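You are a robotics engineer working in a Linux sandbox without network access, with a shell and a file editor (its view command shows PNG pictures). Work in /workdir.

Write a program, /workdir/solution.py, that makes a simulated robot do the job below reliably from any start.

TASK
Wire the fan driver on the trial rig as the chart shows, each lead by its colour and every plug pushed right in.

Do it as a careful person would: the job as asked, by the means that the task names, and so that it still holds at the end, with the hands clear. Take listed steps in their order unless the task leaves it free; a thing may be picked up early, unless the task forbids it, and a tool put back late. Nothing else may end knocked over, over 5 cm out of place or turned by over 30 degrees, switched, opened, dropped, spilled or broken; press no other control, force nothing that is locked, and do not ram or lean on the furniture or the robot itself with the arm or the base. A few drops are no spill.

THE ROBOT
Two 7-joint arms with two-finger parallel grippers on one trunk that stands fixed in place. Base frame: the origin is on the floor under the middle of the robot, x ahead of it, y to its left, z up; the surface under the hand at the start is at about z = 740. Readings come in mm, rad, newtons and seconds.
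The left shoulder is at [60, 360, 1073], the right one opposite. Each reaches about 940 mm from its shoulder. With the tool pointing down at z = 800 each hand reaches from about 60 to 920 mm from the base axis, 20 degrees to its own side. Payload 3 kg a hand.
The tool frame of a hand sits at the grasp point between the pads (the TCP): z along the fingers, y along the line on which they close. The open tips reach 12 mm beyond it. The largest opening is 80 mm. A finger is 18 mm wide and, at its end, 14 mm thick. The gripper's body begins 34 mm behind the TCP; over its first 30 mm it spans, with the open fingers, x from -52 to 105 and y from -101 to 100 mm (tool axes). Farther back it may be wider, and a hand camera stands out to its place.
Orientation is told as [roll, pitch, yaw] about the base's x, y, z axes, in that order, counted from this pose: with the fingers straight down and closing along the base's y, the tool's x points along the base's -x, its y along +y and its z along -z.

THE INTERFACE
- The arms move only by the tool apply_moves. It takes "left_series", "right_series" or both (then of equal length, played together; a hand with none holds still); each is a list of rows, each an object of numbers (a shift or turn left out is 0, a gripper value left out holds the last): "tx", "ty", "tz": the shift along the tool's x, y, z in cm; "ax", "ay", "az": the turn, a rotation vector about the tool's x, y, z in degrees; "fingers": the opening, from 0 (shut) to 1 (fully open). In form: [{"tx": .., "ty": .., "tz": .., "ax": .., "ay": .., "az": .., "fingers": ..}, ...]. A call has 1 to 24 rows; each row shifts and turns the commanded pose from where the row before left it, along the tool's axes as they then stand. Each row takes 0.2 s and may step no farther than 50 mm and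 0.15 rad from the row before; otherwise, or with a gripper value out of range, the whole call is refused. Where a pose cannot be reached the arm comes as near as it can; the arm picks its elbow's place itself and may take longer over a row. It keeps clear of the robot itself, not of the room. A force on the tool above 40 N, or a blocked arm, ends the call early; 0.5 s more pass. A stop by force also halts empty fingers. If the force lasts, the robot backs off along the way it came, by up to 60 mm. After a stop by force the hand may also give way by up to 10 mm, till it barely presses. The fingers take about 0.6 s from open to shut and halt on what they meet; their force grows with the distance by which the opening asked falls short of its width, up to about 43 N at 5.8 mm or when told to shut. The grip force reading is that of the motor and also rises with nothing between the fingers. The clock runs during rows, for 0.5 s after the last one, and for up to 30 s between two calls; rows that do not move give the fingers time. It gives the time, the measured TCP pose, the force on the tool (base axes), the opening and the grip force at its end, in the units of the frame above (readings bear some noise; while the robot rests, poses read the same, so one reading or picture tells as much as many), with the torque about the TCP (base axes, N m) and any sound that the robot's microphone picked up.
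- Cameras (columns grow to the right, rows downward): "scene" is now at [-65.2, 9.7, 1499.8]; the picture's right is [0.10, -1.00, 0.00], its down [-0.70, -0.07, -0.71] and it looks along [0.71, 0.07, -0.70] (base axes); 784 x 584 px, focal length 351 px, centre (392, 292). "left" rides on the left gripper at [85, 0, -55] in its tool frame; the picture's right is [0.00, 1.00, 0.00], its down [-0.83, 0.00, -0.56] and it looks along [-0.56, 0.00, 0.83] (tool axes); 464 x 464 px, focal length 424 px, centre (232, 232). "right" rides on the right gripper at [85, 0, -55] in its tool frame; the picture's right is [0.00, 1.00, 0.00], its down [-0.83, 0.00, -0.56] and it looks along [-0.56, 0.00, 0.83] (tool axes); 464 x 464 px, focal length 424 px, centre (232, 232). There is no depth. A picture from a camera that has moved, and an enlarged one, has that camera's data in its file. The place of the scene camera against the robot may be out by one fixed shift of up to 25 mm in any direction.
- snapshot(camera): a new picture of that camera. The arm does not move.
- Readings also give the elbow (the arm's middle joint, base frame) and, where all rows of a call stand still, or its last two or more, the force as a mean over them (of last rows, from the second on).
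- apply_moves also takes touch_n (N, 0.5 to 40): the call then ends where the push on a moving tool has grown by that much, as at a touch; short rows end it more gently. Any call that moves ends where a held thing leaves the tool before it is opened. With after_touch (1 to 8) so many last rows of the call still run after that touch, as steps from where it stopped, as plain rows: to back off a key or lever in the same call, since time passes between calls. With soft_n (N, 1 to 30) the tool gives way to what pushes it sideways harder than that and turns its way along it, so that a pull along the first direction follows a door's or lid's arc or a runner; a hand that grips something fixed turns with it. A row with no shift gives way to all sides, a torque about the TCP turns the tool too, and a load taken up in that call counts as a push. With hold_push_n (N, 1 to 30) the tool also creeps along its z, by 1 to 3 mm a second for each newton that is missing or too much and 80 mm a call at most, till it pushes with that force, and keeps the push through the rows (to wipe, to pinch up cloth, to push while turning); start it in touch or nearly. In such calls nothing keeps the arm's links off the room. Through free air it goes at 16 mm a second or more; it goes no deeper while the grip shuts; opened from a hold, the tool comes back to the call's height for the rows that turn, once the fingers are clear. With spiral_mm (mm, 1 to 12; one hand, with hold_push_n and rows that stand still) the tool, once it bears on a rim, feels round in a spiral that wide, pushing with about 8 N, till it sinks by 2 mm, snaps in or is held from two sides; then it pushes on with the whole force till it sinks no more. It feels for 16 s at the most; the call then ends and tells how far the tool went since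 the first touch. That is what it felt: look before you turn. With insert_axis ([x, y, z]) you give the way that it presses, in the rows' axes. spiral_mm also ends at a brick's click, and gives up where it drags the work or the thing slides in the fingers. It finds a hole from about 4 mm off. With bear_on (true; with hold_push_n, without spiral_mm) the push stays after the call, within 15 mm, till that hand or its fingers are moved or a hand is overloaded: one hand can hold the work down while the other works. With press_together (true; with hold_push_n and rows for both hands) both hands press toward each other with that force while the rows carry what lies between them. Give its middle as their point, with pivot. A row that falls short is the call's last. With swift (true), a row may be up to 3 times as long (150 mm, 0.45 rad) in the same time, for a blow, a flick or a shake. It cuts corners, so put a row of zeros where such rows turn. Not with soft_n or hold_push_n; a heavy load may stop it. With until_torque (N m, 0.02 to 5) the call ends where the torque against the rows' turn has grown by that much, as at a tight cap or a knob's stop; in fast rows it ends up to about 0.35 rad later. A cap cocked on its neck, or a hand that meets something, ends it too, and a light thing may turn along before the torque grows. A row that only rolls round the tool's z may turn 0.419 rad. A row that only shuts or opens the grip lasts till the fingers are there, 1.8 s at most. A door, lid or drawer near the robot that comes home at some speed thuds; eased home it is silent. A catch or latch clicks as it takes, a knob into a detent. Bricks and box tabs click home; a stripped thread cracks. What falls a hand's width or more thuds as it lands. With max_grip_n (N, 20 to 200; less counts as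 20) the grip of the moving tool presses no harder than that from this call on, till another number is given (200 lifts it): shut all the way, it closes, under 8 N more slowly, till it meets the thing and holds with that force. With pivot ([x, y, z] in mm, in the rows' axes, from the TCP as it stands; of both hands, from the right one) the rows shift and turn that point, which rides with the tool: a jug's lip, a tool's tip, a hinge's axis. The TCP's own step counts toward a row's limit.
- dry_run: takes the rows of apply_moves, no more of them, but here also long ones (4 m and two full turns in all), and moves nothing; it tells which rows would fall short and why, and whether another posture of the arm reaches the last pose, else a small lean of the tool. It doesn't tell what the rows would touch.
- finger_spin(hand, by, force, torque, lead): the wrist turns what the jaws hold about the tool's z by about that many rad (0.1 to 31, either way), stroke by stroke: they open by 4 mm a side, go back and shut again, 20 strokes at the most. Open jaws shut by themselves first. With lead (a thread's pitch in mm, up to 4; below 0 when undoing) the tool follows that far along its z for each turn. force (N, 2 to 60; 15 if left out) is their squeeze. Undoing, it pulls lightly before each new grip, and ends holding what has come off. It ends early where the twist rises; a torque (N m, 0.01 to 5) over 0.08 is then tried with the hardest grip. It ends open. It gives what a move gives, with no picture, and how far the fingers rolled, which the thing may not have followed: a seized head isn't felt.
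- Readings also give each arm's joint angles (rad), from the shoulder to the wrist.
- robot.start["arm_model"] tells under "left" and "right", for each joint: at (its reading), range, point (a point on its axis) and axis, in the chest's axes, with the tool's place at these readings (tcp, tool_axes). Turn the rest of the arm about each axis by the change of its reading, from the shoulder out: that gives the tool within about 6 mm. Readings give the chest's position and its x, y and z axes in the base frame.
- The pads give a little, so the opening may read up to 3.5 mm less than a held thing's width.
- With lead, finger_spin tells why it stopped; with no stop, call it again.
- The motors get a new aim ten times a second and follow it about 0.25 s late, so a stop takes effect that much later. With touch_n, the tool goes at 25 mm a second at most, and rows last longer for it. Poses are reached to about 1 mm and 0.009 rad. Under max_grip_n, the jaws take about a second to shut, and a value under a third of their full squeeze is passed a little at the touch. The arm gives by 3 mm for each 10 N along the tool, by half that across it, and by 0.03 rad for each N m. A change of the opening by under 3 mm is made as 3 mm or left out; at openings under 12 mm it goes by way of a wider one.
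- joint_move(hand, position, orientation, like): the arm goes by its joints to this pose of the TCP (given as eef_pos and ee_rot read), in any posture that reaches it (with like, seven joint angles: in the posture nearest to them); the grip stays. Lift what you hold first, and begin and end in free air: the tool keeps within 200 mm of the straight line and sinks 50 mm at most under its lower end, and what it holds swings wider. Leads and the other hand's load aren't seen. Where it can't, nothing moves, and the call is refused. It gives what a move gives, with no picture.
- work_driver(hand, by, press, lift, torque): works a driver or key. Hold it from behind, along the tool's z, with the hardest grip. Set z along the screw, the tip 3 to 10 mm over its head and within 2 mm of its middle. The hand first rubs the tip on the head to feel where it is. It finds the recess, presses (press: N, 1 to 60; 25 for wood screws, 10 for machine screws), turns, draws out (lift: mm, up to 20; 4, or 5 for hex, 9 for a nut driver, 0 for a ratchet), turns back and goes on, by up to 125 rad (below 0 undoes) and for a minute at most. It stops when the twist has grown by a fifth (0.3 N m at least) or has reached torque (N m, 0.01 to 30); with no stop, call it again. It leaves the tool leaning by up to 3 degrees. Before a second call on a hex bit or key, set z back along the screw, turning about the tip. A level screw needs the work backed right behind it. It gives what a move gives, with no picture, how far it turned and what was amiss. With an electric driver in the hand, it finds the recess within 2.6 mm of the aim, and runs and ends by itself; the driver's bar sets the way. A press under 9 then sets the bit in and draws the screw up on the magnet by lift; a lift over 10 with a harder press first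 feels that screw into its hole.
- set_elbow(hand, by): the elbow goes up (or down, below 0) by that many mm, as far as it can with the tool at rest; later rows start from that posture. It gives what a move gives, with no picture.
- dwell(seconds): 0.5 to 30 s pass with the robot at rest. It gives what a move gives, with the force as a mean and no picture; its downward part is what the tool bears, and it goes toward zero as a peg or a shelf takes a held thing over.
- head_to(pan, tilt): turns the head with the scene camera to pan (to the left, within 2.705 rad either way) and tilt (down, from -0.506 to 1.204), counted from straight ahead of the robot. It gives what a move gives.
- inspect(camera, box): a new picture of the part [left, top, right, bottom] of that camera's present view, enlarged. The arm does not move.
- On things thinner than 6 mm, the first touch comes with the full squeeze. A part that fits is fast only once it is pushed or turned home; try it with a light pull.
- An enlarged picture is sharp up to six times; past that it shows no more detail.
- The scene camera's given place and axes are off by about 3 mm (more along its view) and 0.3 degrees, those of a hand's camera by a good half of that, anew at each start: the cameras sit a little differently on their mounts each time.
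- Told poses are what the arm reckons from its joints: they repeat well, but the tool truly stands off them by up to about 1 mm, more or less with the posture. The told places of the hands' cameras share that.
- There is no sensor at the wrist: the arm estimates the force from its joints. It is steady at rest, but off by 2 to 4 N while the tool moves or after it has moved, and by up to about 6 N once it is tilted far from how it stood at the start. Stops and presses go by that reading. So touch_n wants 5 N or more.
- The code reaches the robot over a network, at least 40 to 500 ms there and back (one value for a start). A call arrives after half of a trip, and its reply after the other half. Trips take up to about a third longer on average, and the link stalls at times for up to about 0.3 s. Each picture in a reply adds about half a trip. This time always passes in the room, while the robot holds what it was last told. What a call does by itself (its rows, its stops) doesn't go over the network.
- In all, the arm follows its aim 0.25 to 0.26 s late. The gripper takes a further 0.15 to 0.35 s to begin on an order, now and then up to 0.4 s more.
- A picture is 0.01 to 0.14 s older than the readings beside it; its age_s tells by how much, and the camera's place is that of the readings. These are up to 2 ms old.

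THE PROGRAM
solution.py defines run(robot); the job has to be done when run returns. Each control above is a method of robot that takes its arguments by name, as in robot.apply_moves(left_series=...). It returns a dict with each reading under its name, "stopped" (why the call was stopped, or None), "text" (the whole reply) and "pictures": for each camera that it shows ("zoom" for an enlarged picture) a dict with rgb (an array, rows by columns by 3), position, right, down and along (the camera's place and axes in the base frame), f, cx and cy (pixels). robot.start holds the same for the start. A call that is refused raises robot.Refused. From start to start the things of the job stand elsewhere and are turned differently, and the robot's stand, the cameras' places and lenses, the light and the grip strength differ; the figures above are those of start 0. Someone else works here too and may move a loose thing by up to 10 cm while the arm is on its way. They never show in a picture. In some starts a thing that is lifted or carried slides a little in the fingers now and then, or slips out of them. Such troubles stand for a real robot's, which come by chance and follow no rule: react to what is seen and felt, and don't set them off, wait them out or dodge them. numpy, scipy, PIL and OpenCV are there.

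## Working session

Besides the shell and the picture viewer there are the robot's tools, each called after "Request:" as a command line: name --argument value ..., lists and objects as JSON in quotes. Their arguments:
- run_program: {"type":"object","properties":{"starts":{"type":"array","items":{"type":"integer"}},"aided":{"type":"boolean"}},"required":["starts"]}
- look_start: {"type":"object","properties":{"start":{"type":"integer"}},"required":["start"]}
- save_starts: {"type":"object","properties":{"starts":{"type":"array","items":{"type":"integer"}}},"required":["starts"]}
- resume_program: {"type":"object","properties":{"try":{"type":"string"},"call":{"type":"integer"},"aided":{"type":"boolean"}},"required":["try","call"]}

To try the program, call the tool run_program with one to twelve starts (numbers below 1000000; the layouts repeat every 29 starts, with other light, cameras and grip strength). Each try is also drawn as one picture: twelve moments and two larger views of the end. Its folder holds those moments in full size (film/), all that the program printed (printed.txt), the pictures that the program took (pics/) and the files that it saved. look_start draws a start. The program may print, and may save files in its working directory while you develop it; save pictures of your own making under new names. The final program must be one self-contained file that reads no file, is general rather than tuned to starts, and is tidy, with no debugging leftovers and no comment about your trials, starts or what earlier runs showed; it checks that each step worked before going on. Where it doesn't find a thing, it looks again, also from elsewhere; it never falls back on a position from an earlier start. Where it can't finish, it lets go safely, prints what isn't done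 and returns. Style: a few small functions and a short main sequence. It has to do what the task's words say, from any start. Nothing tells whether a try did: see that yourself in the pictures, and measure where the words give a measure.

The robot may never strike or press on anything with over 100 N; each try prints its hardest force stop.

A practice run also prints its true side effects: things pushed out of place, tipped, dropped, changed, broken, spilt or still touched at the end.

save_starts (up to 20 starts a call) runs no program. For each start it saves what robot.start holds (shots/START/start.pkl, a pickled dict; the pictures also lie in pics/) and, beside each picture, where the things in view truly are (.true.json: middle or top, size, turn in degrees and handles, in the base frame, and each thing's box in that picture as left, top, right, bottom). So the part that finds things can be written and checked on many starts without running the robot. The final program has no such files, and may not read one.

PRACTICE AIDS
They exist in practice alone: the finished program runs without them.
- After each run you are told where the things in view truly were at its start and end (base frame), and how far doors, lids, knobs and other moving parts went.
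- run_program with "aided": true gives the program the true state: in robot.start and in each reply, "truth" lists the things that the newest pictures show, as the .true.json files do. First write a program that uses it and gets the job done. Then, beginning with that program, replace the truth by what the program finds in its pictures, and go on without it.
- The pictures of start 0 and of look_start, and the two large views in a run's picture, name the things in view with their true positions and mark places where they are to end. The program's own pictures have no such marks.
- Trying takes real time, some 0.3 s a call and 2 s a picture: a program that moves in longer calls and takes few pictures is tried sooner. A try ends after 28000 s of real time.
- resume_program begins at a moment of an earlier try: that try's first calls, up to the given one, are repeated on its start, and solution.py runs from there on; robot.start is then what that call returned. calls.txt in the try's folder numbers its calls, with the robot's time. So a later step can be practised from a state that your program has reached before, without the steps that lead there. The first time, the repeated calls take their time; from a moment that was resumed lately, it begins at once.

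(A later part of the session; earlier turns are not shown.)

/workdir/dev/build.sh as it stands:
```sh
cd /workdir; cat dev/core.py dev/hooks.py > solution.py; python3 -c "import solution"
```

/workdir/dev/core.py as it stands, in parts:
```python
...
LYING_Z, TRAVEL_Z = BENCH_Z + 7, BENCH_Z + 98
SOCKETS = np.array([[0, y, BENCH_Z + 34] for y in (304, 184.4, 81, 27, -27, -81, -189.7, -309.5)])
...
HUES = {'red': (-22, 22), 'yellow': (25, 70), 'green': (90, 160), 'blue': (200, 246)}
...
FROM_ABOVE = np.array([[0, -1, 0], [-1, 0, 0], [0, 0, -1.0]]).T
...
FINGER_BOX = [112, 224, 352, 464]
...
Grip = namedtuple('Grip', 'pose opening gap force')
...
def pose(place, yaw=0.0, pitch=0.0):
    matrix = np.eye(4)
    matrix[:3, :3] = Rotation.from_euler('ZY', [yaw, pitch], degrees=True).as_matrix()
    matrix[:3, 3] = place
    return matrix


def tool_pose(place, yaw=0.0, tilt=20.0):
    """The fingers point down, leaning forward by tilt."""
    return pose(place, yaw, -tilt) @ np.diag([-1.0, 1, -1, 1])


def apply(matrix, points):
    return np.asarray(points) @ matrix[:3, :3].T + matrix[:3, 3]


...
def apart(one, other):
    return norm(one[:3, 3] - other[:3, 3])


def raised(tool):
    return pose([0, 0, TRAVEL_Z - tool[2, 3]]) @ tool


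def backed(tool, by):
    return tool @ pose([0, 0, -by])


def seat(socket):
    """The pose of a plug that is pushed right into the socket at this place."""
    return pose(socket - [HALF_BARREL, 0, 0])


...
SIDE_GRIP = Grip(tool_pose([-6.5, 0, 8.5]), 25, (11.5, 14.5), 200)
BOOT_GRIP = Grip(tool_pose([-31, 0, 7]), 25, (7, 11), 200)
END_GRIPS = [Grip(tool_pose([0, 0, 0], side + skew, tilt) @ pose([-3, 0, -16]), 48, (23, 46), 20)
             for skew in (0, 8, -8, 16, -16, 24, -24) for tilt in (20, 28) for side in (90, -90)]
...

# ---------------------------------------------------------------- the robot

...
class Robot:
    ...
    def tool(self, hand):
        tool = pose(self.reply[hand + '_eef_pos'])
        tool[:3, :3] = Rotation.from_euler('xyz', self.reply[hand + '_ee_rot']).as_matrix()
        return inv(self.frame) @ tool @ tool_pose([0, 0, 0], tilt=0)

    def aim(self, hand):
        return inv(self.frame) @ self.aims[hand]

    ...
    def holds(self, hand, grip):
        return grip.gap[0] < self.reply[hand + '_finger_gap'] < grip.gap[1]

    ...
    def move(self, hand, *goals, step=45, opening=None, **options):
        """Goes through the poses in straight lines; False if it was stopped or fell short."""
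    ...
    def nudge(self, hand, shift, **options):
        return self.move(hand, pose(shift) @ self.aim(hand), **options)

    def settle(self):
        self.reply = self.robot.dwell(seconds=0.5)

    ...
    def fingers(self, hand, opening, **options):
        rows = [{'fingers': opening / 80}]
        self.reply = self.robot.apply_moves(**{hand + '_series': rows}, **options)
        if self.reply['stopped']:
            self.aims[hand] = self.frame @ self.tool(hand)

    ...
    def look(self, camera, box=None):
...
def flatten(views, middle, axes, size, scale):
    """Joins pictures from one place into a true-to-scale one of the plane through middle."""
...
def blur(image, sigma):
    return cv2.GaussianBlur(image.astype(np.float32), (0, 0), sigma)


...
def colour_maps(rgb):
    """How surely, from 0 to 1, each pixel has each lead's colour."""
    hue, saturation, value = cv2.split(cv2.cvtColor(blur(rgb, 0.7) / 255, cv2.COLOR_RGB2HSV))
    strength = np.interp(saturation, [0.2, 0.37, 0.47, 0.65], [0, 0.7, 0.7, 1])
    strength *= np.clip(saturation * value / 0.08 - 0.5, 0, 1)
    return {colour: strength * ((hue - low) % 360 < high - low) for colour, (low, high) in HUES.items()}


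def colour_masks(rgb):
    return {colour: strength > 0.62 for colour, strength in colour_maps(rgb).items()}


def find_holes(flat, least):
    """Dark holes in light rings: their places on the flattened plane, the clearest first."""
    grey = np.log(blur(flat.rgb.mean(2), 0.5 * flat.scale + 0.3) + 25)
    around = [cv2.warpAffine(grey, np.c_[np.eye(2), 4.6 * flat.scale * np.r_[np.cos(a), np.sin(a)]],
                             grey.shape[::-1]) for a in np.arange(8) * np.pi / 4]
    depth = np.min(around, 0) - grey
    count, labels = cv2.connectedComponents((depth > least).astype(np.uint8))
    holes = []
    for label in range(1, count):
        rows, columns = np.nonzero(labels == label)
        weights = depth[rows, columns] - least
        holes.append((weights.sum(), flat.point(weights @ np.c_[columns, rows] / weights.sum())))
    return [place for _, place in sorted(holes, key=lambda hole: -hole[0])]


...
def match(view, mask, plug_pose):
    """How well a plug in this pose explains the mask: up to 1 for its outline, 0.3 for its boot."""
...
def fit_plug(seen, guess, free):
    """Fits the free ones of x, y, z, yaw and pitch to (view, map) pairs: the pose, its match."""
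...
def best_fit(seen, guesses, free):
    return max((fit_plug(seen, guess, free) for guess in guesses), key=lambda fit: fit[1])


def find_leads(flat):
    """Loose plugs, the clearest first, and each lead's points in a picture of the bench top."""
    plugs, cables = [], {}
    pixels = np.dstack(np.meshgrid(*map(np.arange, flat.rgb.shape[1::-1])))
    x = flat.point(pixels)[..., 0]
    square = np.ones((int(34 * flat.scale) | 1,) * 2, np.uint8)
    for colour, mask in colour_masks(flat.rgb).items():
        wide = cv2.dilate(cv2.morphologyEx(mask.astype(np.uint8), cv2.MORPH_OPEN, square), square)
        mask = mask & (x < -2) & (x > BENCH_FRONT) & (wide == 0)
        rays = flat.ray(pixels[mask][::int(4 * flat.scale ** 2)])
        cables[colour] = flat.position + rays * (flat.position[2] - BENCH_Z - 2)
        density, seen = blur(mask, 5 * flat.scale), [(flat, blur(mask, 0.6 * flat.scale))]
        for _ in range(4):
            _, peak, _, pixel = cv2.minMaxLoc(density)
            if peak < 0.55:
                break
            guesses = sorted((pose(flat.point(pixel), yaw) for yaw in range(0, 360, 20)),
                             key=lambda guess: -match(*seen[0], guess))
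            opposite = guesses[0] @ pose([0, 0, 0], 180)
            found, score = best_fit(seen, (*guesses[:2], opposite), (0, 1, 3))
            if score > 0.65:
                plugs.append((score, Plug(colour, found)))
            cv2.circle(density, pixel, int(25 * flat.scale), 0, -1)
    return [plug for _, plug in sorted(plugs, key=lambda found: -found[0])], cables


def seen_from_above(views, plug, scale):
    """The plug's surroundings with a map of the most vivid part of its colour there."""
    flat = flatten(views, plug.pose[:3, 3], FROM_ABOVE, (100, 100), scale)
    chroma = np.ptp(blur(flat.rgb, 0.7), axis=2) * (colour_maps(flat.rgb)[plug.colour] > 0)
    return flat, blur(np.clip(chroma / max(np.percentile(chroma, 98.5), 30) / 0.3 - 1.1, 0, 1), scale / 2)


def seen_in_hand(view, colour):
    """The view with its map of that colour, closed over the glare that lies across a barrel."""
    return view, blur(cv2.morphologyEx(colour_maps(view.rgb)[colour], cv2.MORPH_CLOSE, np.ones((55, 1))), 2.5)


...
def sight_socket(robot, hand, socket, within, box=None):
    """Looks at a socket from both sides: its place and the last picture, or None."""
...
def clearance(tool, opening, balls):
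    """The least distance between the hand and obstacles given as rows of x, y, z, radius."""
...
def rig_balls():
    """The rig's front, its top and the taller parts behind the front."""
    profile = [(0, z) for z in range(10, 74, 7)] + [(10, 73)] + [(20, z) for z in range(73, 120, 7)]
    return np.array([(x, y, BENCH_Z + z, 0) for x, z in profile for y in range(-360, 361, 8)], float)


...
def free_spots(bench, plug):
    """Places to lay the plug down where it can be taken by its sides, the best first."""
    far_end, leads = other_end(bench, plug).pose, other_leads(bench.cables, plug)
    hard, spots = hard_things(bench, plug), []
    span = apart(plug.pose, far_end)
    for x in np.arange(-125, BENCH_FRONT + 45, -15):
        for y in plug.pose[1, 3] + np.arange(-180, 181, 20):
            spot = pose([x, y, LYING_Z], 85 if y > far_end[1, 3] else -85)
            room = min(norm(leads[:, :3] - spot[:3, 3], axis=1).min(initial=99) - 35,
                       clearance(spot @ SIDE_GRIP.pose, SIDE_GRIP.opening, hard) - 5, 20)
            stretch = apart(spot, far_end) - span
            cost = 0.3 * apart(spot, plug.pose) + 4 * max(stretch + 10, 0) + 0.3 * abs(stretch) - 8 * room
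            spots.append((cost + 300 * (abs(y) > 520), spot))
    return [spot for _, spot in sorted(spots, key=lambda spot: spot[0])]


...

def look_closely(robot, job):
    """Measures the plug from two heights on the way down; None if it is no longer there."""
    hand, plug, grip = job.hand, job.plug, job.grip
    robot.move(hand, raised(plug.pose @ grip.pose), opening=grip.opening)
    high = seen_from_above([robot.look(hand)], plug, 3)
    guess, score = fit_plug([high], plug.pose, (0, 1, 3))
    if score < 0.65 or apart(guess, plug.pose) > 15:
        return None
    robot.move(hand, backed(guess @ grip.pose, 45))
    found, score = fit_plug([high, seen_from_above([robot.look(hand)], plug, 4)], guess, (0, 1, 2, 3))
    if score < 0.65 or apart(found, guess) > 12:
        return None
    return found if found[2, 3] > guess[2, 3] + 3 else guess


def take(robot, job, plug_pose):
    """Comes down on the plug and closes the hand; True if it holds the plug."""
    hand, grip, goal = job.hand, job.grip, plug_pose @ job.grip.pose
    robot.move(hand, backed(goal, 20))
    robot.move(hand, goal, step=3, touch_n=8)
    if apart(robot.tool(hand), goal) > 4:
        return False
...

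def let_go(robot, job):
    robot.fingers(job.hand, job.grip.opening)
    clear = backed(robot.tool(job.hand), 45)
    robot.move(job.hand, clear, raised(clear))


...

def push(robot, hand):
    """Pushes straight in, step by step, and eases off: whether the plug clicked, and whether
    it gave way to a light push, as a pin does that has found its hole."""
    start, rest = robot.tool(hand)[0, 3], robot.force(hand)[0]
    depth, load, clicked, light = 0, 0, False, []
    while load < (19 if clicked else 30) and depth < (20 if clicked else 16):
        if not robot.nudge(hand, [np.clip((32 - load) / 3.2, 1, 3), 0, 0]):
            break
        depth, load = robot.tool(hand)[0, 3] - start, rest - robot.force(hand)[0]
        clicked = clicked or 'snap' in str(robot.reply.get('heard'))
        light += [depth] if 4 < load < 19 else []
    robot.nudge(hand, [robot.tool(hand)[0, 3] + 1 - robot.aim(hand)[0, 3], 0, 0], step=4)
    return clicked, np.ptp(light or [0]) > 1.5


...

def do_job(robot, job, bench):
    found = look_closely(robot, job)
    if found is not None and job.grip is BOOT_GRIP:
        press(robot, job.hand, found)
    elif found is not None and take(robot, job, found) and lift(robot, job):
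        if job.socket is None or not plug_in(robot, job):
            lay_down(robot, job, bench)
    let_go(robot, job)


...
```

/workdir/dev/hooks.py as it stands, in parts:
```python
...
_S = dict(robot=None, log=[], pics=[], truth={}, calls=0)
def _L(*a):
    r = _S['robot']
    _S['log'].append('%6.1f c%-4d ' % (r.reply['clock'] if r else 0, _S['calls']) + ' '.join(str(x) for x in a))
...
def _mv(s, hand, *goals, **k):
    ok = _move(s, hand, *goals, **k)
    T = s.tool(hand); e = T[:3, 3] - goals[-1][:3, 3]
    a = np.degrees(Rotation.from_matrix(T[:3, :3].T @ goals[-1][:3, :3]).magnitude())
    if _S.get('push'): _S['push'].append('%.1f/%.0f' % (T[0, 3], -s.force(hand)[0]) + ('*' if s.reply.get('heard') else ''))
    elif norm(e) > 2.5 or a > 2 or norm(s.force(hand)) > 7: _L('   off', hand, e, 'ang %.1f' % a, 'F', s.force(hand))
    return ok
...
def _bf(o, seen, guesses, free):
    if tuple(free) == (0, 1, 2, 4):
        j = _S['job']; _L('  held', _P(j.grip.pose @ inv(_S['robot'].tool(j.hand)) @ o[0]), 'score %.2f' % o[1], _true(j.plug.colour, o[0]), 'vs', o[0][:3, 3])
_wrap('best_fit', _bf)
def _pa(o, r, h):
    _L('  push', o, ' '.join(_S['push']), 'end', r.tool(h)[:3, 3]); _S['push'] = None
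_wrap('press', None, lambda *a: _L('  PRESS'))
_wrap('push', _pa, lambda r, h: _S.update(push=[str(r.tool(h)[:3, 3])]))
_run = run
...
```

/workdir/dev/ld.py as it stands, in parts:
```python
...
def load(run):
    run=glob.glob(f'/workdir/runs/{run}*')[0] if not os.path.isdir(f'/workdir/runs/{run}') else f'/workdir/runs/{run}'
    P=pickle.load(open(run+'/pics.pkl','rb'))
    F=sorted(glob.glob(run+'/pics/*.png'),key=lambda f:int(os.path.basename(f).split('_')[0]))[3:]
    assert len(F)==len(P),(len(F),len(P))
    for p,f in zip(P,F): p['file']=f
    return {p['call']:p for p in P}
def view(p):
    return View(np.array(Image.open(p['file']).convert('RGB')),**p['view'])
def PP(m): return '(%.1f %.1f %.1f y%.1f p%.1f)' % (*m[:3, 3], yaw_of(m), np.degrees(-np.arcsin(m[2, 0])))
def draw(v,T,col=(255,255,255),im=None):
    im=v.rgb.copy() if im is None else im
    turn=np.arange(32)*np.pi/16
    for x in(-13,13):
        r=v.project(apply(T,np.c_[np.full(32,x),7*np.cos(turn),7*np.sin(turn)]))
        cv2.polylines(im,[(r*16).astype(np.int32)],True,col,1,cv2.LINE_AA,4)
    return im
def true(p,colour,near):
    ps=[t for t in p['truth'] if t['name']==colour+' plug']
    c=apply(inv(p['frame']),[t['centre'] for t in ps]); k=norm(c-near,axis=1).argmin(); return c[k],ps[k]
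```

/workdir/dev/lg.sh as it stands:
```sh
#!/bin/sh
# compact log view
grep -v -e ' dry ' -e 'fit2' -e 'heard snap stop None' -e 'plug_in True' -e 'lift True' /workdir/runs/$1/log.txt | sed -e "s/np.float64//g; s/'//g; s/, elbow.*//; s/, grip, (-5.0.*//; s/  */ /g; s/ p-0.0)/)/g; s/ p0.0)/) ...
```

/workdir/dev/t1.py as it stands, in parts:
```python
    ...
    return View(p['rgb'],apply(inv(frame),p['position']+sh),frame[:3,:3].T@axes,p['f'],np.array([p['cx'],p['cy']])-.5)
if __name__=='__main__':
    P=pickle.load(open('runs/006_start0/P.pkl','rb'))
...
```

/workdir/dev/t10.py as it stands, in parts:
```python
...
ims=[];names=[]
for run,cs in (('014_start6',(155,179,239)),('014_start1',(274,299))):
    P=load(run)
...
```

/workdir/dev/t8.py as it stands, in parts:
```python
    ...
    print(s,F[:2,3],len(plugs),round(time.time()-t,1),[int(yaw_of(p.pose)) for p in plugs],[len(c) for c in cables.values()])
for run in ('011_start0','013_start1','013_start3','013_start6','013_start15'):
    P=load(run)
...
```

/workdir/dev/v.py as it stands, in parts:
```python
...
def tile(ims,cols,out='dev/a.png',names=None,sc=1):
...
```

```bash
cd /workdir/dev && cat > t11.py <<'EOF'
from ld import *
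import re
def collect(runs):
  items=[]
  for run in runs:
    P=load(run); log=open(glob.glob(f'/workdir/runs/{run}')[0]+'/log.txt').read().split('\n')
    for a,b in zip(log,log[1:]):
        if ' held ' in b and ' sight [' in a:
            c=int(b.split()[1][1:]); s=np.array(a[a.index('[')+1:a.index(']')].split(),float)
            items.append((run,c,P[c],s))
  return items
if __name__=='__main__':
    items=collect(('013_start1','013_start3','013_start6','013_start15','014_start15','014_start6','014_start1','014_start10'))
    items=[x for k,x in enumerate(items) if not(x[0][:3]=='013' and x[2]['tag']=='in green' and x[1]>600)]
    pickle.dump(items,open('inhand2.pkl','wb')); print(len(items))
EOF
python3 t11.py; cat > t12.py <<'EOF'
from ld import *
items=pickle.load(open('inhand2.pkl','rb'))
def two(v,col): return seen_in_hand(v,col)[1]
def lin(k):
  def f(v,col):
    m=colour_maps(v.rgb)[col]; ch=np.ptp(blur(v.rgb,1),axis=2)*(cv2.dilate(m,np.ones((5,5)))>0)
    m=m*ch/np.maximum(cv2.dilate(ch,np.ones((k,k))),10)
    return blur(cv2.morphologyEx(m,cv2.MORPH_CLOSE,np.ones((55,1))),2.5)
  return f
V={'two':(two,(0,1,2,4)),'twofix':(two,(1,2,4)),'lin':(lin(9),(0,1,2,4)),'linfix':(lin(9),(1,2,4))}
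res={k:[] for k in V}
for r,c,p,s in items:
    v=view(p); col=p['tag'][3:]; tool=p['tool'][p['camera']]
    nom=tool@inv(tool_pose([-5 if r[:3]=='013' else -6.5,0,8.5]))
    tc,t=true(p,col,nom[:3,3]); lo,hi=t['foot_top_z']
    for k,(f,free) in V.items():
        gs=[nom@pose([0,0,z],0,pi) for z in(-2,1) for pi in(-8,0,8)]
        held,sc=best_fit([(v,f(v,col))],gs,free)
        pit=np.degrees(-np.arcsin(held[2,0])); tp=90-t['tilt']
        if abs(tp)>6: tp=abs(tp)*np.sign(pit)
        tip=apply(held,[20,0,0]); tt=apply(pose(tc,0,tp),[20,0,0])
        res[k].append((r,c,p['camera'],col,tc[0]-nom[0,3],held[0,3]-tc[0],tip[2]-tt[2]-s[2],pit-tp,sc))
pickle.dump(res,open('res12.pkl','wb'))
for k in V:
    A=np.array([x[4:] for x in res[k]],float); cols=np.array([x[3] for x in res[k]])
    print(k,'tipz mean %.2f sd %.2f max %.1f'%(A[:,2].mean(),A[:,2].std(),abs(A[:,2]).max()),'truex sd %.1f'%A[:,0].std(),'xerr sd %.1f'%A[:,1].std(),'pitch %.1f sd %.1f'%(A[:,3].mean(),A[:,3].std()),'min score %.2f'%A[:,4].min())
    print('    ',' | '.join('%s x %.1f±%.1f z %.1f±%.1f'%(c,*[g(A[cols==c,j]) for j in(1,2) for g in(np.mean,np.std)]) for c in HUES))
EOF
time python3 t12.py
```

```text
70
two tipz mean -0.10 sd 0.87 max 5.5 truex sd 2.3 xerr sd 2.9 pitch 0.6 sd 1.7 min score 0.86
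     red x -0.9±2.5 z -0.4±1.3 | yellow x -2.5±2.6 z 0.3±0.5 | green x 2.0±2.2 z -0.5±0.5 | blue x -0.1±1.7 z 0.3±0.5
twofix tipz mean -0.08 sd 0.58 max 2.5 truex sd 2.3 xerr sd 2.3 pitch 0.3 sd 1.3 min score 0.85
     red x -0.4±2.1 z -0.3±0.7 | yellow x 0.3±2.7 z 0.0±0.4 | green x -0.1±2.1 z -0.3±0.5 | blue x 0.1±1.9 z 0.2±0.5
lin tipz mean -0.47 sd 0.79 max 5.6 truex sd 2.3 xerr sd 2.5 pitch 0.0 sd 1.7 min score 0.80
     red x 0.9±2.4 z -0.8±1.3 | yellow x 0.2±2.4 z -0.2±0.4 | green x 3.1±2.2 z -0.7±0.5 | blue x 1.8±1.8 z -0.1±0.5
linfix tipz mean -0.29 sd 0.52 max 2.5 truex sd 2.3 xerr sd 2.3 pitch 0.7 sd 1.1 min score 0.80
     red x -0.3±2.0 z -0.5±0.7 | yellow x 0.6±2.7 z -0.3±0.4 | green x -0.0±2.1 z -0.4±0.4 | blue x 0.3±1.9 z 0.0±0.4
real	1m2.993s
user	1m1.930s
sys	0m0.789s
```

```bash
cd /workdir && sh dev/lg.sh 014_start1 170 | awk '$1<140' | grep -v ' off '; sh dev/lg.sh 014_start10 170 | awk '$1<175' | grep -v ' off ';  sh dev/lg.sh 014_start15 170 | awk '$1<165' | grep -v ' off '
```

```text
 14.4 c13 sight [-32.8 16.5 2.3]
 23.8 c20 sight [-30.6 13.9 -1.5]
 26.3 c21 RIG True (756.8 -0.8 0.0 y0) shift [-11.3 14.7 -17.1]
 26.3 c22 CHART (red, green, yellow, red, blue, green, blue, yellow)
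 26.3 c25 SURVEY r(-120 329 y90) r(-119 -183 y-89) y(-243 222 y89) y(-226 -380 y-88) g(-155 247 y76) g(-272 -237 y-103) b(-36 -352 y-89) b(-28 80 y86) | in 
 26.3 c26 JOB (left, blue, (-28.0 80.4 y86), socket, None, grip, (-0.0 2.7 16.1 y-90 p-20.0)
 35.4 c32 close (-27.6 81.4 y88) true [-25.6 80.9 747. ] t90
 40.6 c35 take True gap 26.0 z 763.4
 47.9 c39 laid (-170.1 -58.9 747.4 y85 p0.1) gap 26.0
 55.9 c46 SURVEY r(-120 328 y90) r(-119 -183 y-90) y(-243 222 y89) y(-226 -380 y-88) g(-155 247 y75) g(-272 -237 y-103) b(-185 -42 y98) b(-31 -365 y-114) | in 
 55.9 c47 JOB (right, blue, (-31.5 -365.4 y-114), socket, None, grip, (0.7 -4.8 15.5 y98 p-28.0)
 63.6 c53 close (-31.5 -366.5 y-114) true [ -29.8 -364.1 747. ] t90
 69.0 c56 take False gap 0.0 z 762.3
 73.5 c62 SURVEY r(-120 329 y90) r(-119 -183 y-89) y(-243 221 y89) y(-226 -380 y-88) g(-155 247 y76) g(-272 -237 y-102) b(-185 -40 y98) b(-22 -362 y-112) | in 
 73.5 c64 JOB (right, blue, (-21.7 -361.8 y-112), socket, None, grip, (1.1 -2.4 16.1 y114 p-20.0)
 82.8 c70 close (-21.3 -362.5 y-113) true [ -19.8 -361.1 747. ] t90
 88.5 c73 take False gap 0.0 z 767.3
 93.9 c79 SURVEY r(-120 328 y89) r(-119 -184 y-88) y(-243 222 y89) y(-226 -380 y-88) g(-155 247 y75) g(-272 -237 y-103) b(-187 -39 y100) b(-20 -357 y-111) | in 
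 93.9 c80 JOB (left, blue, (-187.2 -38.8 y100), socket, 4, grip, (-6.5 0.0 8.5 y0 p-20.0)
 104.6 c86 close (-183.9 -40.1 y99) true [-184.9 -37.7 747. ] t90
 109.0 c89 take True gap 12.7 z 756.2
 118.2 c96 sight [-0.4 0.6 1.3]
 118.2 c96 held (2.1 -0.5 -0.0 y0 p-2.3) score 1.02 true [-50. -56.1 829. ] t90 vs [-51.8 -56.9 829.4]
 131.7 c109 push (True, np.True_) [-35.6 -26.5 783.8] -32.9/1 -29.5/2 -27.8/6 -27.4/13 -25.1/17 -22.0/17 -20.2/21* -20.3/1 end [-20.3 -26.3 783.7]
 14.4 c13 sight [-25.7 -3.6 1.2]
 24.1 c20 sight [-20.9 -6.7 -1.9]
 26.8 c21 RIG True (757.2 49.8 0.0 y0) shift [-12.4 -4.5 -9.2]
 26.8 c22 CHART (red, green, yellow, red, blue, green, blue, yellow)
 26.8 c25 SURVEY r(-88 251 y95) r(-35 -258 y-84) y(-221 405 y90) y(-216 -197 y-89) g(-190 -276 y-90) g(-188 225 y89) b(-35 -164 y-78) b(-146 255 y103) | in 
 26.8 c26 JOB (right, blue, (-35.2 -163.9 y-78), socket, None, grip, (-0.0 -2.7 16.1 y90 p-20.0)
 35.8 c32 close (-34.3 -164.7 y-76) true [ -34.4 -163.7 747. ] t88
 41.0 c35 take True gap 26.2 z 763.4
 47.2 c39 laid (-124.6 -163.8 747.4 y-85) gap 26.2
 52.4 c45 SURVEY r(-35 -258 y-84) r(-88 251 y94) y(-221 405 y90) y(-216 -197 y-89) g(-190 -276 y-89) g(-188 225 y89) b(-127 -167 y-89) b(-146 256 y105) | in 
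 52.4 c46 JOB (right, red, (-35.2 -257.5 y-84), socket, None, grip, (-0.0 -2.7 16.1 y90 p-20.0)
 60.6 c52 close (-33.9 -259.2 y-84) true [ -32.6 -257.7 747. ] t90
 65.9 c55 take True gap 26.2 z 763.2
 72.5 c59 laid (-123.7 -238.0 747.5 y-85 p0.1) gap 26.2
 105.8 c86 SURVEY r(-86 253 y98) r(-123 -238 y-87) y(-221 405 y90) y(-216 -197 y-89) g(-190 -276 y-90) g(-188 225 y89) b(-146 256 y107) | in 
 105.8 c87 JOB (left, red, (-85.9 252.7 y98), socket, None, grip, (-0.0 2.7 16.1 y-90 p-20.0)
 113.1 c93 close (-87.2 253.9 y99) true [-83.7 253.4 747. ] t90
 119.2 c96 take False gap 0.0 z 763.1
 152.3 c122 SURVEY r(-82 250 y99) r(-123 -239 y-83) y(-221 405 y90) y(-216 -197 y-89) g(-190 -276 y-90) g(-188 226 y89) b(-146 256 y107) b(-124 -169 y-90) | in 
 152.3 c124 JOB (left, red, (-82.1 250.3 y99), socket, None, grip, (-0.4 2.6 16.1 y-82 p-20.0)
 159.5 c130 close (-83.5 251.1 y100) true [-79.7 251.4 747. ] t90
 165.4 c133 take False gap 0.0 z 763.1
 169.9 c139 SURVEY r(-129 -240 y-81) r(-74 258 y98) y(-221 405 y90) y(-216 -197 y-89) g(-190 -276 y-90) g(-188 225 y89) b(-146 256 y107) b(-125 -167 y-89) | in 
 169.9 c140 JOB (right, red, (-129.3 -239.7 y-81), socket, 3, grip, (-6.5 0.0 8.5 y0 p-20.0)
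 13.2 c13 sight [-20.5 9.2 0.9]
 22.7 c20 sight [-16.3 7.6 -1.1]
 25.2 c21 RIG True (758.7 -0.5 0.0 y0) shift [-8.8 8.3 -8.2]
 25.2 c22 CHART (red, green, yellow, red, blue, green, blue, yellow)
 25.2 c25 SURVEY r(-71 -245 y-98) r(-65 255 y96) y(-125 290 y81) y(-217 -305 y-98) g(-152 176 y100) g(-100 -323 y-83) b(-22 -353 y-85) b(-115 65 y119) | in 
 25.2 c26 JOB (left, blue, (-114.9 64.7 y119), socket, None, grip, (-0.0 2.7 16.1 y-90 p-20.0)
 34.1 c32 close (-116.4 64.5 y118) true [-114.6 65.7 747. ] t90
 39.3 c35 take True gap 26.0 z 763.0
 47.4 c39 laid (-229.6 5.3 747.6 y85) gap 26.0
 52.7 c45 SURVEY r(-66 256 y99) r(-73 -246 y-97) y(-125 290 y80) y(-217 -305 y-98) g(-152 176 y100) g(-100 -323 y-84) b(-20 -339 y-79) b(-229 8 y94) | in 
 52.7 c46 JOB (right, red, (-72.8 -246.3 y-97), socket, None, grip, (-0.0 -2.7 16.1 y90 p-20.0)
 60.4 c52 close (-71.2 -246.9 y-99) true [ -73.1 -245.3 747. ] t89
 65.4 c55 take True gap 26.0 z 762.9
 72.8 c59 laid (-244.9 -167.0 747.5 y-85 p-0.3) gap 26.0
 77.5 c65 SURVEY r(-246 -167 y-84) r(-65 254 y102) y(-125 290 y81) y(-217 -305 y-98) g(-100 -323 y-84) g(-152 176 y100) b(-20 -339 y-79) b(-229 8 y93) | in 
 77.5 c66 JOB (right, green, (-99.6 -323.2 y-84), socket, None, grip, (-0.0 -2.7 16.1 y90 p-20.0)
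 85.0 c72 close (-98.1 -323.7 y-84) true [ -99.2 -323.3 747. ] t90
 90.0 c75 take True gap 26.0 z 763.2
 95.8 c79 laid (-139.0 -303.8 748.1 y-85 p0.1) gap 26.0
 101.8 c86 SURVEY r(-78 252 y111) r(-264 -169 y-100) y(-125 290 y80) y(-217 -305 y-98) g(-141 -305 y-79) g(-154 172 y107) b(-230 8 y95) b(-18 -343 y-75) | in 
 101.8 c87 JOB (right, blue, (-17.9 -342.8 y-75), socket, None, grip, (-0.0 -4.9 15.5 y90 p-28.0)
 109.5 c93 close (-16.5 -342.5 y-75) true [ -18.3 -342.4 747. ] t90
 114.5 c96 take True gap 26.0 z 763.8
 114.5 c97 !! apply_moves heard None stop stopped in row 4 (right hand): the held thing left the tool; the commanded pose is now the measured one
 116.2 c97 lift False gap 1.3
 121.7 c103 SURVEY r(-78 252 y111) r(-265 -169 y-102) y(-125 290 y81) y(-217 -305 y-98) g(-141 -306 y-77) g(-154 172 y107) b(-230 8 y95) b(-15 -348 y-68) | in 
 121.7 c104 JOB (left, red, (-78.3 251.7 y111), socket, None, grip, (-0.0 2.7 16.1 y-90 p-20.0)
 129.4 c110 close (-79.5 252.2 y110) true [-77.3 252.7 747. ] t90
 134.4 c113 take True gap 26.0 z 762.6
 136.3 c116 !! apply_moves heard None stop stopped in row 9 (left hand): the held thing left the tool; the commanded pose is now the measured one
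 138.8 c116 laid (-200.0 271.9 780.0 y85 p0.1) gap 9.6
 143.5 c122 SURVEY r(-207 288 y109) r(-269 -175 y-128) y(-124 290 y81) y(-216 -305 y-98) g(-141 -306 y-78) g(-154 173 y110) b(-230 8 y96) b(-15 -349 y-68) | in 
 143.5 c124 JOB (right, blue, (-14.6 -348.7 y-68), socket, None, grip, (0.7 -4.8 15.5 y98 p-28.0)
 151.8 c130 close (-12.5 -347.8 y-68) true [ -14.3 -348.4 747. ] t90
 156.8 c133 take True gap 26.3 z 761.5
 163.8 c137 laid (-170.4 -370.5 747.4 y-85 p-0.4) gap 26.3
```

```bash
cd /workdir/dev && cat > t13.py <<'EOF'
from ld import *
P=load(sys.argv[1]); c0=int(sys.argv[2])
cs=[c for c in sorted(P) if c>=c0 and P[c]['tag']=='survey'][:3]
views=[view(P[c]) for c in cs]
flat=flatten(views,(-150,0,LYING_Z),FROM_ABOVE,(1260,340),1)
plugs,cables=find_leads(flat); im=flat.rgb.copy()
ms=colour_masks(flat.rgb)
for p in plugs: draw(flat,p.pose,im=im); print(p.colour,PP(p.pose),round(float(match(flat,blur(ms[p.colour],.6),p.pose)),2))
tile([im,(np.dstack([ms['red']|ms['yellow'],ms['green']|ms['yellow'],ms['blue']])*255).astype(np.uint8)],1,'/workdir/dev/a.png')
EOF
python3 t13.py 014_start10 60
```

```text
green (-190.1 -276.3 747.0 y-90.0 p-0.0) 1.03
red (-85.9 252.7 747.0 y98.3 p-0.0) 1.03
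yellow (-221.1 404.9 747.0 y90.1 p-0.0) 1.02
green (-187.6 225.4 747.0 y89.1 p-0.0) 1.02
red (-122.5 -237.6 747.0 y-86.9 p-0.0) 1.01
yellow (-216.0 -196.8 747.0 y-89.0 p-0.0) 1.0
blue (-146.3 255.9 747.0 y107.5 p-0.0) 0.96
blue (-146.3 255.9 747.0 y107.4 p-0.0) 0.96
```

View /workdir/dev/a.png

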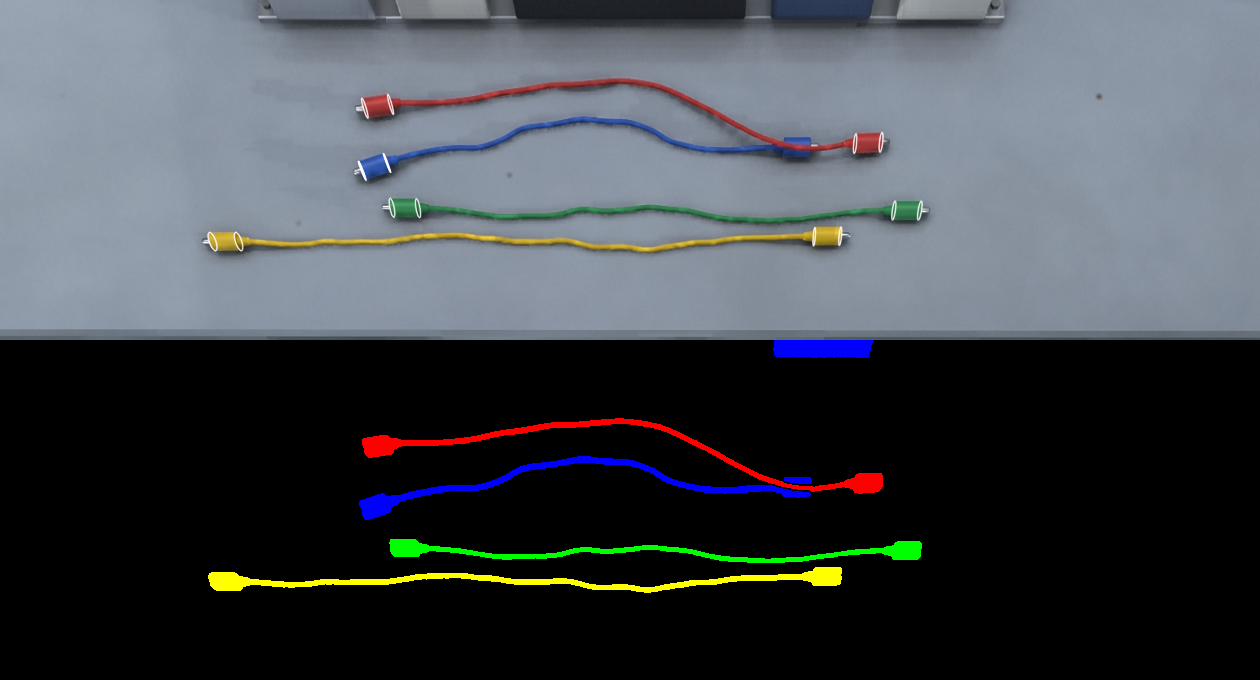

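```bash
cd /workdir/dev && cat > ed.py <<'EOF'
class Ed:
    def __init__(s,f='core.py'): s.f=f; s.s=open(f).read()
    def rep(s,a,b,n=1):
        assert s.s.count(a)==n,(a,s.s.count(a)); s.s=s.s.replace(a,b)
    def between(s,a,b,new):
        i=s.s.index(a); j=s.s.index(b,i); s.s=s.s[:i]+new+s.s[j:]
    def save(s): open(s.f,'w').write(s.s)
EOF
python3 - <<'EOF'
from ed import Ed
e=Ed()
e.between("END_GRIPS = [","# ---------------------------------------------------------------- the robot",
'''END_GRIPS = [Grip(tool_pose([0, 0, 0], side + skew, tilt) @ pose([-3, 0, -14]), 36 + abs(skew) / 4,
                  (23, 46), 20)
             for skew in (0, 8, -8, 16, -16, 24, -24) for tilt in (20, 28) for side in (90, -90)]
SKEW_GRIPS = [Grip(tool_pose([0, 0, 0], side + skew, tilt) @ pose([back, 0, -10]), 26 + abs(skew) / 2.5,
                   (11, 36), 30)
              for skew in (0, 15, -15, 30, -30, 45, -45, 60, -60) for back in (-1, 7) for tilt in (20, 28)
              for side in (0, 180)]


''')
e.rep('''def find_holes(''','''def uncovered(strength, flat):
    """A map of one colour, filled in where another lead lies across it."""
    size = int(5 * flat.scale) * 2 + 1
    disc = cv2.getStructuringElement(cv2.MORPH_ELLIPSE, (size, size))
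    others = blur(sum(colour_masks(flat.rgb).values()) * (strength == 0), 1.5 * flat.scale) > 0.2
    return np.where(others, cv2.morphologyEx(strength, cv2.MORPH_CLOSE, disc), strength)


def find_holes(''')
e.rep("        density, seen = blur(mask, 5 * flat.scale), [(flat, blur(mask, 0.6 * flat.scale))]\n",
"        mask = uncovered(mask.astype(np.uint8), flat)\n        density, seen = blur(mask, 5 * flat.scale), [(flat, blur(mask, 0.6 * flat.scale))]\n")
e.rep('''    return flat, blur(np.clip(chroma / max(np.percentile(chroma, 98.5), 30) / 0.3 - 1.1, 0, 1), scale / 2)
''','''    vivid = np.clip(chroma / max(np.percentile(chroma, 98.5), 30) / 0.3 - 1.1, 0, 1)
    return flat, blur(uncovered(vivid, flat), scale / 2)
''')
e.rep('''            room = min(norm(leads[:, :3] - spot[:3, 3], axis=1).min(initial=99) - 35,
                       clearance(spot @ SIDE_GRIP.pose, SIDE_GRIP.opening, hard) - 5, 20)
''','''            tail = apply(spot, [(-length, 0, 0) for length in (40, 70, 100)])
            room = min(norm(leads[:, :3] - spot[:3, 3], axis=1).min(initial=99) - 35,
                       norm(hard[:, None, :3] - tail, axis=2).min() - 20,
                       clearance(spot @ SIDE_GRIP.pose, SIDE_GRIP.opening, hard) - 5, 20)
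''')
e.between("def look_closely(","def let_go",
'''def look_closely(robot, job):
    """Measures the plug from the hand that is to take it; None if it is no longer there."""
    hand, plug, grip = job.hand, job.plug, job.grip
    if not robot.move(hand, raised(plug.pose @ grip.pose), opening=grip.opening):
        return None
    found, score = fit_plug([seen_from_above([robot.look(hand)], plug, 3)], plug.pose, (0, 1, 3))
    return found if score > 0.65 and apart(found, plug.pose) < 15 else None


def take(robot, job, plug_pose):
    """Comes down on the plug and closes the hand; True if it holds the plug."""
    hand, grip, goal = job.hand, job.grip, plug_pose @ job.grip.pose
    robot.move(hand, backed(goal, 45), backed(goal, 20))
    robot.move(hand, goal, step=3, touch_n=8)
    if apart(robot.tool(hand), goal) > 6:
        return False
    robot.fingers(hand, 0, max_grip_n=grip.force)
    return robot.holds(hand, grip)


''')
e.between("def push(","def do_job",
'''def push(robot, hand, limit):
    """Pushes straight in, up to x = limit at most. A side load would jam the pin, so the hand gives
    way to it, and wiggles where the plug sticks. Tells whether the plug clicked, and whether it
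    gave way to a light push, as a pin does that has found its hole."""
    rest, force, clicked, stuck, light = robot.force(hand), np.zeros(3), False, 0, []
    while stuck < 10 and robot.tool(hand)[0, 3] < limit and not (clicked and force[0] < -17):
        shift = np.clip([(28 + force[0]) / 3.2, *0.25 * force[1:]], [-1, -1, -1], [3, 1, 1])
        shift[1:] *= force[0] < -7
        if force[0] < -23:
            shift[1:] += 1.5 * np.array([np.sin(2.4 * stuck), np.cos(2.4 * stuck)])
            stuck += 1
        if not robot.nudge(hand, shift):
            break
        force = robot.force(hand) - rest
        clicked = clicked or 'snap' in str(robot.reply.get('heard'))
        light += [robot.tool(hand)[0, 3]] if -19 < force[0] < -4 else []
    robot.move(hand, pose(robot.tool(hand)[:3, 3] + [1, 0, 0] - robot.aim(hand)[:3, 3]) @ robot.aim(hand), step=4)
    return clicked, np.ptp(light or [0]) > 1.5


def press(robot, hand, plug_pose):
    """Pushes on the back of the barrel of a plug that stands in its socket."""
    goal = plug_pose @ BOOT_GRIP.pose
    robot.fingers(hand, BOOT_GRIP.opening)
    robot.move(hand, goal, step=5, touch_n=10)
    robot.settle()
    if robot.nudge(hand, goal[:3, 3] - robot.tool(hand)[:3, 3]):
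        robot.fingers(hand, np.mean(BOOT_GRIP.gap))
        robot.settle()
        push(robot, hand, goal[0, 3] + 20)


def plug_in(robot, job):
    """Measures the socket and the plug in the hand, lines them up and pushes the plug home."""
    hand = job.hand
    for _ in range(2):
        sighted = sight_socket(robot, hand, SOCKETS[job.socket], 12, FINGER_BOX)
        if sighted is None or not robot.holds(hand, job.grip):
            return False
        place, view = sighted
        tool = robot.tool(hand)
        guesses = [tool @ inv(job.grip.pose) @ pose([0, 0, z], 0, pitch)
                   for z in (-2, 1) for pitch in (-8, 0, 8)]
        held, score = best_fit([seen_in_hand(view, job.plug.colour)], guesses, (1, 2, 4))
        goal = seat(place) @ inv(held) @ tool
        if score < 0.7 or abs(held[2, 0]) > 0.2 or clearance(goal, 13, rig_balls()) < -2:
            return False
        robot.move(hand, pose([-26, 0, 0]) @ goal, step=15)
        for distance in (21, 16):
            robot.settle()
            robot.nudge(hand, goal[:3, 3] - [distance, 0, 0] - robot.tool(hand)[:3, 3])
        clicked, entered = push(robot, hand, goal[0, 3] + 4)
        if entered and not clicked:
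            press(robot, hand, seat(np.array([place[0] - 4, robot.tool(hand)[1, 3], place[2]])))
        if entered or clicked:
            return True
        robot.move(hand, pose([-35, 0, 0]) @ goal, step=10)
    return False


''')
e.rep('''        press(robot, job.hand, found)
''','''        robot.move(job.hand, backed(found @ job.grip.pose, 25))
        press(robot, job.hand, found)
''')
e.save()
h=Ed('hooks.py')
h.rep("if tuple(free) == (0, 1, 2, 4):","if tuple(free) == (1, 2, 4):")
h.rep("def _pa(o, r, h):","def _pa(o, r, h, l):")
h.rep("lambda r, h: _S.update(push=","lambda r, h, l: _S.update(push=")
h.rep("'%.1f/%.0f' % (T[0, 3], -s.force(hand)[0])","'%.1f/%.0f,%.0f,%.0f' % (T[0, 3], *(s.force(hand) * [-1, 1, 1]))")
h.rep("_L('  push', o,","_L('  push', tuple(map(bool, o)),")
h.save()
EOF
python3 t13.py 014_start10 60; sh build.sh
```

```text
green (-190.1 -276.3 747.0 y-90.0 p-0.0) 1.03
red (-85.9 252.7 747.0 y98.3 p-0.0) 1.03
yellow (-221.1 404.9 747.0 y90.1 p-0.0) 1.02
green (-187.6 225.4 747.0 y89.1 p-0.0) 1.02
red (-122.5 -237.6 747.0 y-86.9 p-0.0) 1.01
yellow (-216.0 -196.8 747.0 y-89.0 p-0.0) 1.0
blue (-146.3 255.9 747.0 y107.5 p-0.0) 0.96
blue (-146.3 255.9 747.0 y107.4 p-0.0) 0.96
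blue (-126.8 -166.3 747.0 y-86.1 p-0.0) 0.75
```

```bash
cd /workdir/dev && python3 - <<'EOF'
from ed import Ed
e=Ed()
e.rep("    robot.move(hand, pose(robot.tool(hand)[:3, 3] + [1, 0, 0] - robot.aim(hand)[:3, 3]) @ robot.aim(hand), step=4)\n",
"    robot.nudge(hand, [robot.tool(hand)[0, 3] + 1 - robot.aim(hand)[0, 3], 0, 0], step=4)\n")
e.rep('''    robot.move(hand, goal, step=5, touch_n=10)
    robot.settle()
    if robot.nudge(hand, goal[:3, 3] - robot.tool(hand)[:3, 3]):
        robot.fingers(hand, np.mean(BOOT_GRIP.gap))
        robot.settle()
        push(robot, hand, goal[0, 3] + 20)
''','''    if robot.move(hand, goal, step=5, touch_n=10):
        robot.true_up(hand, goal)
        robot.fingers(hand, np.mean(BOOT_GRIP.gap))
        push(robot, hand, goal[0, 3] + 20)
''')
e.rep('''            robot.settle()
            robot.nudge(hand, goal[:3, 3] - [distance, 0, 0] - robot.tool(hand)[:3, 3])
''','''            robot.true_up(hand, pose([-distance, 0, 0]) @ goal)
''')
e.rep('''    def reaches(self''','''    def true_up(self, hand, goal):
        """Goes on to a pose close by, making up for the arm's lag behind its aim."""
        self.settle()
        self.nudge(hand, goal[:3, 3] - self.tool(hand)[:3, 3])

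    def reaches(self''')
e.save()
EOF
sh build.sh
```

```text
(no output)
```

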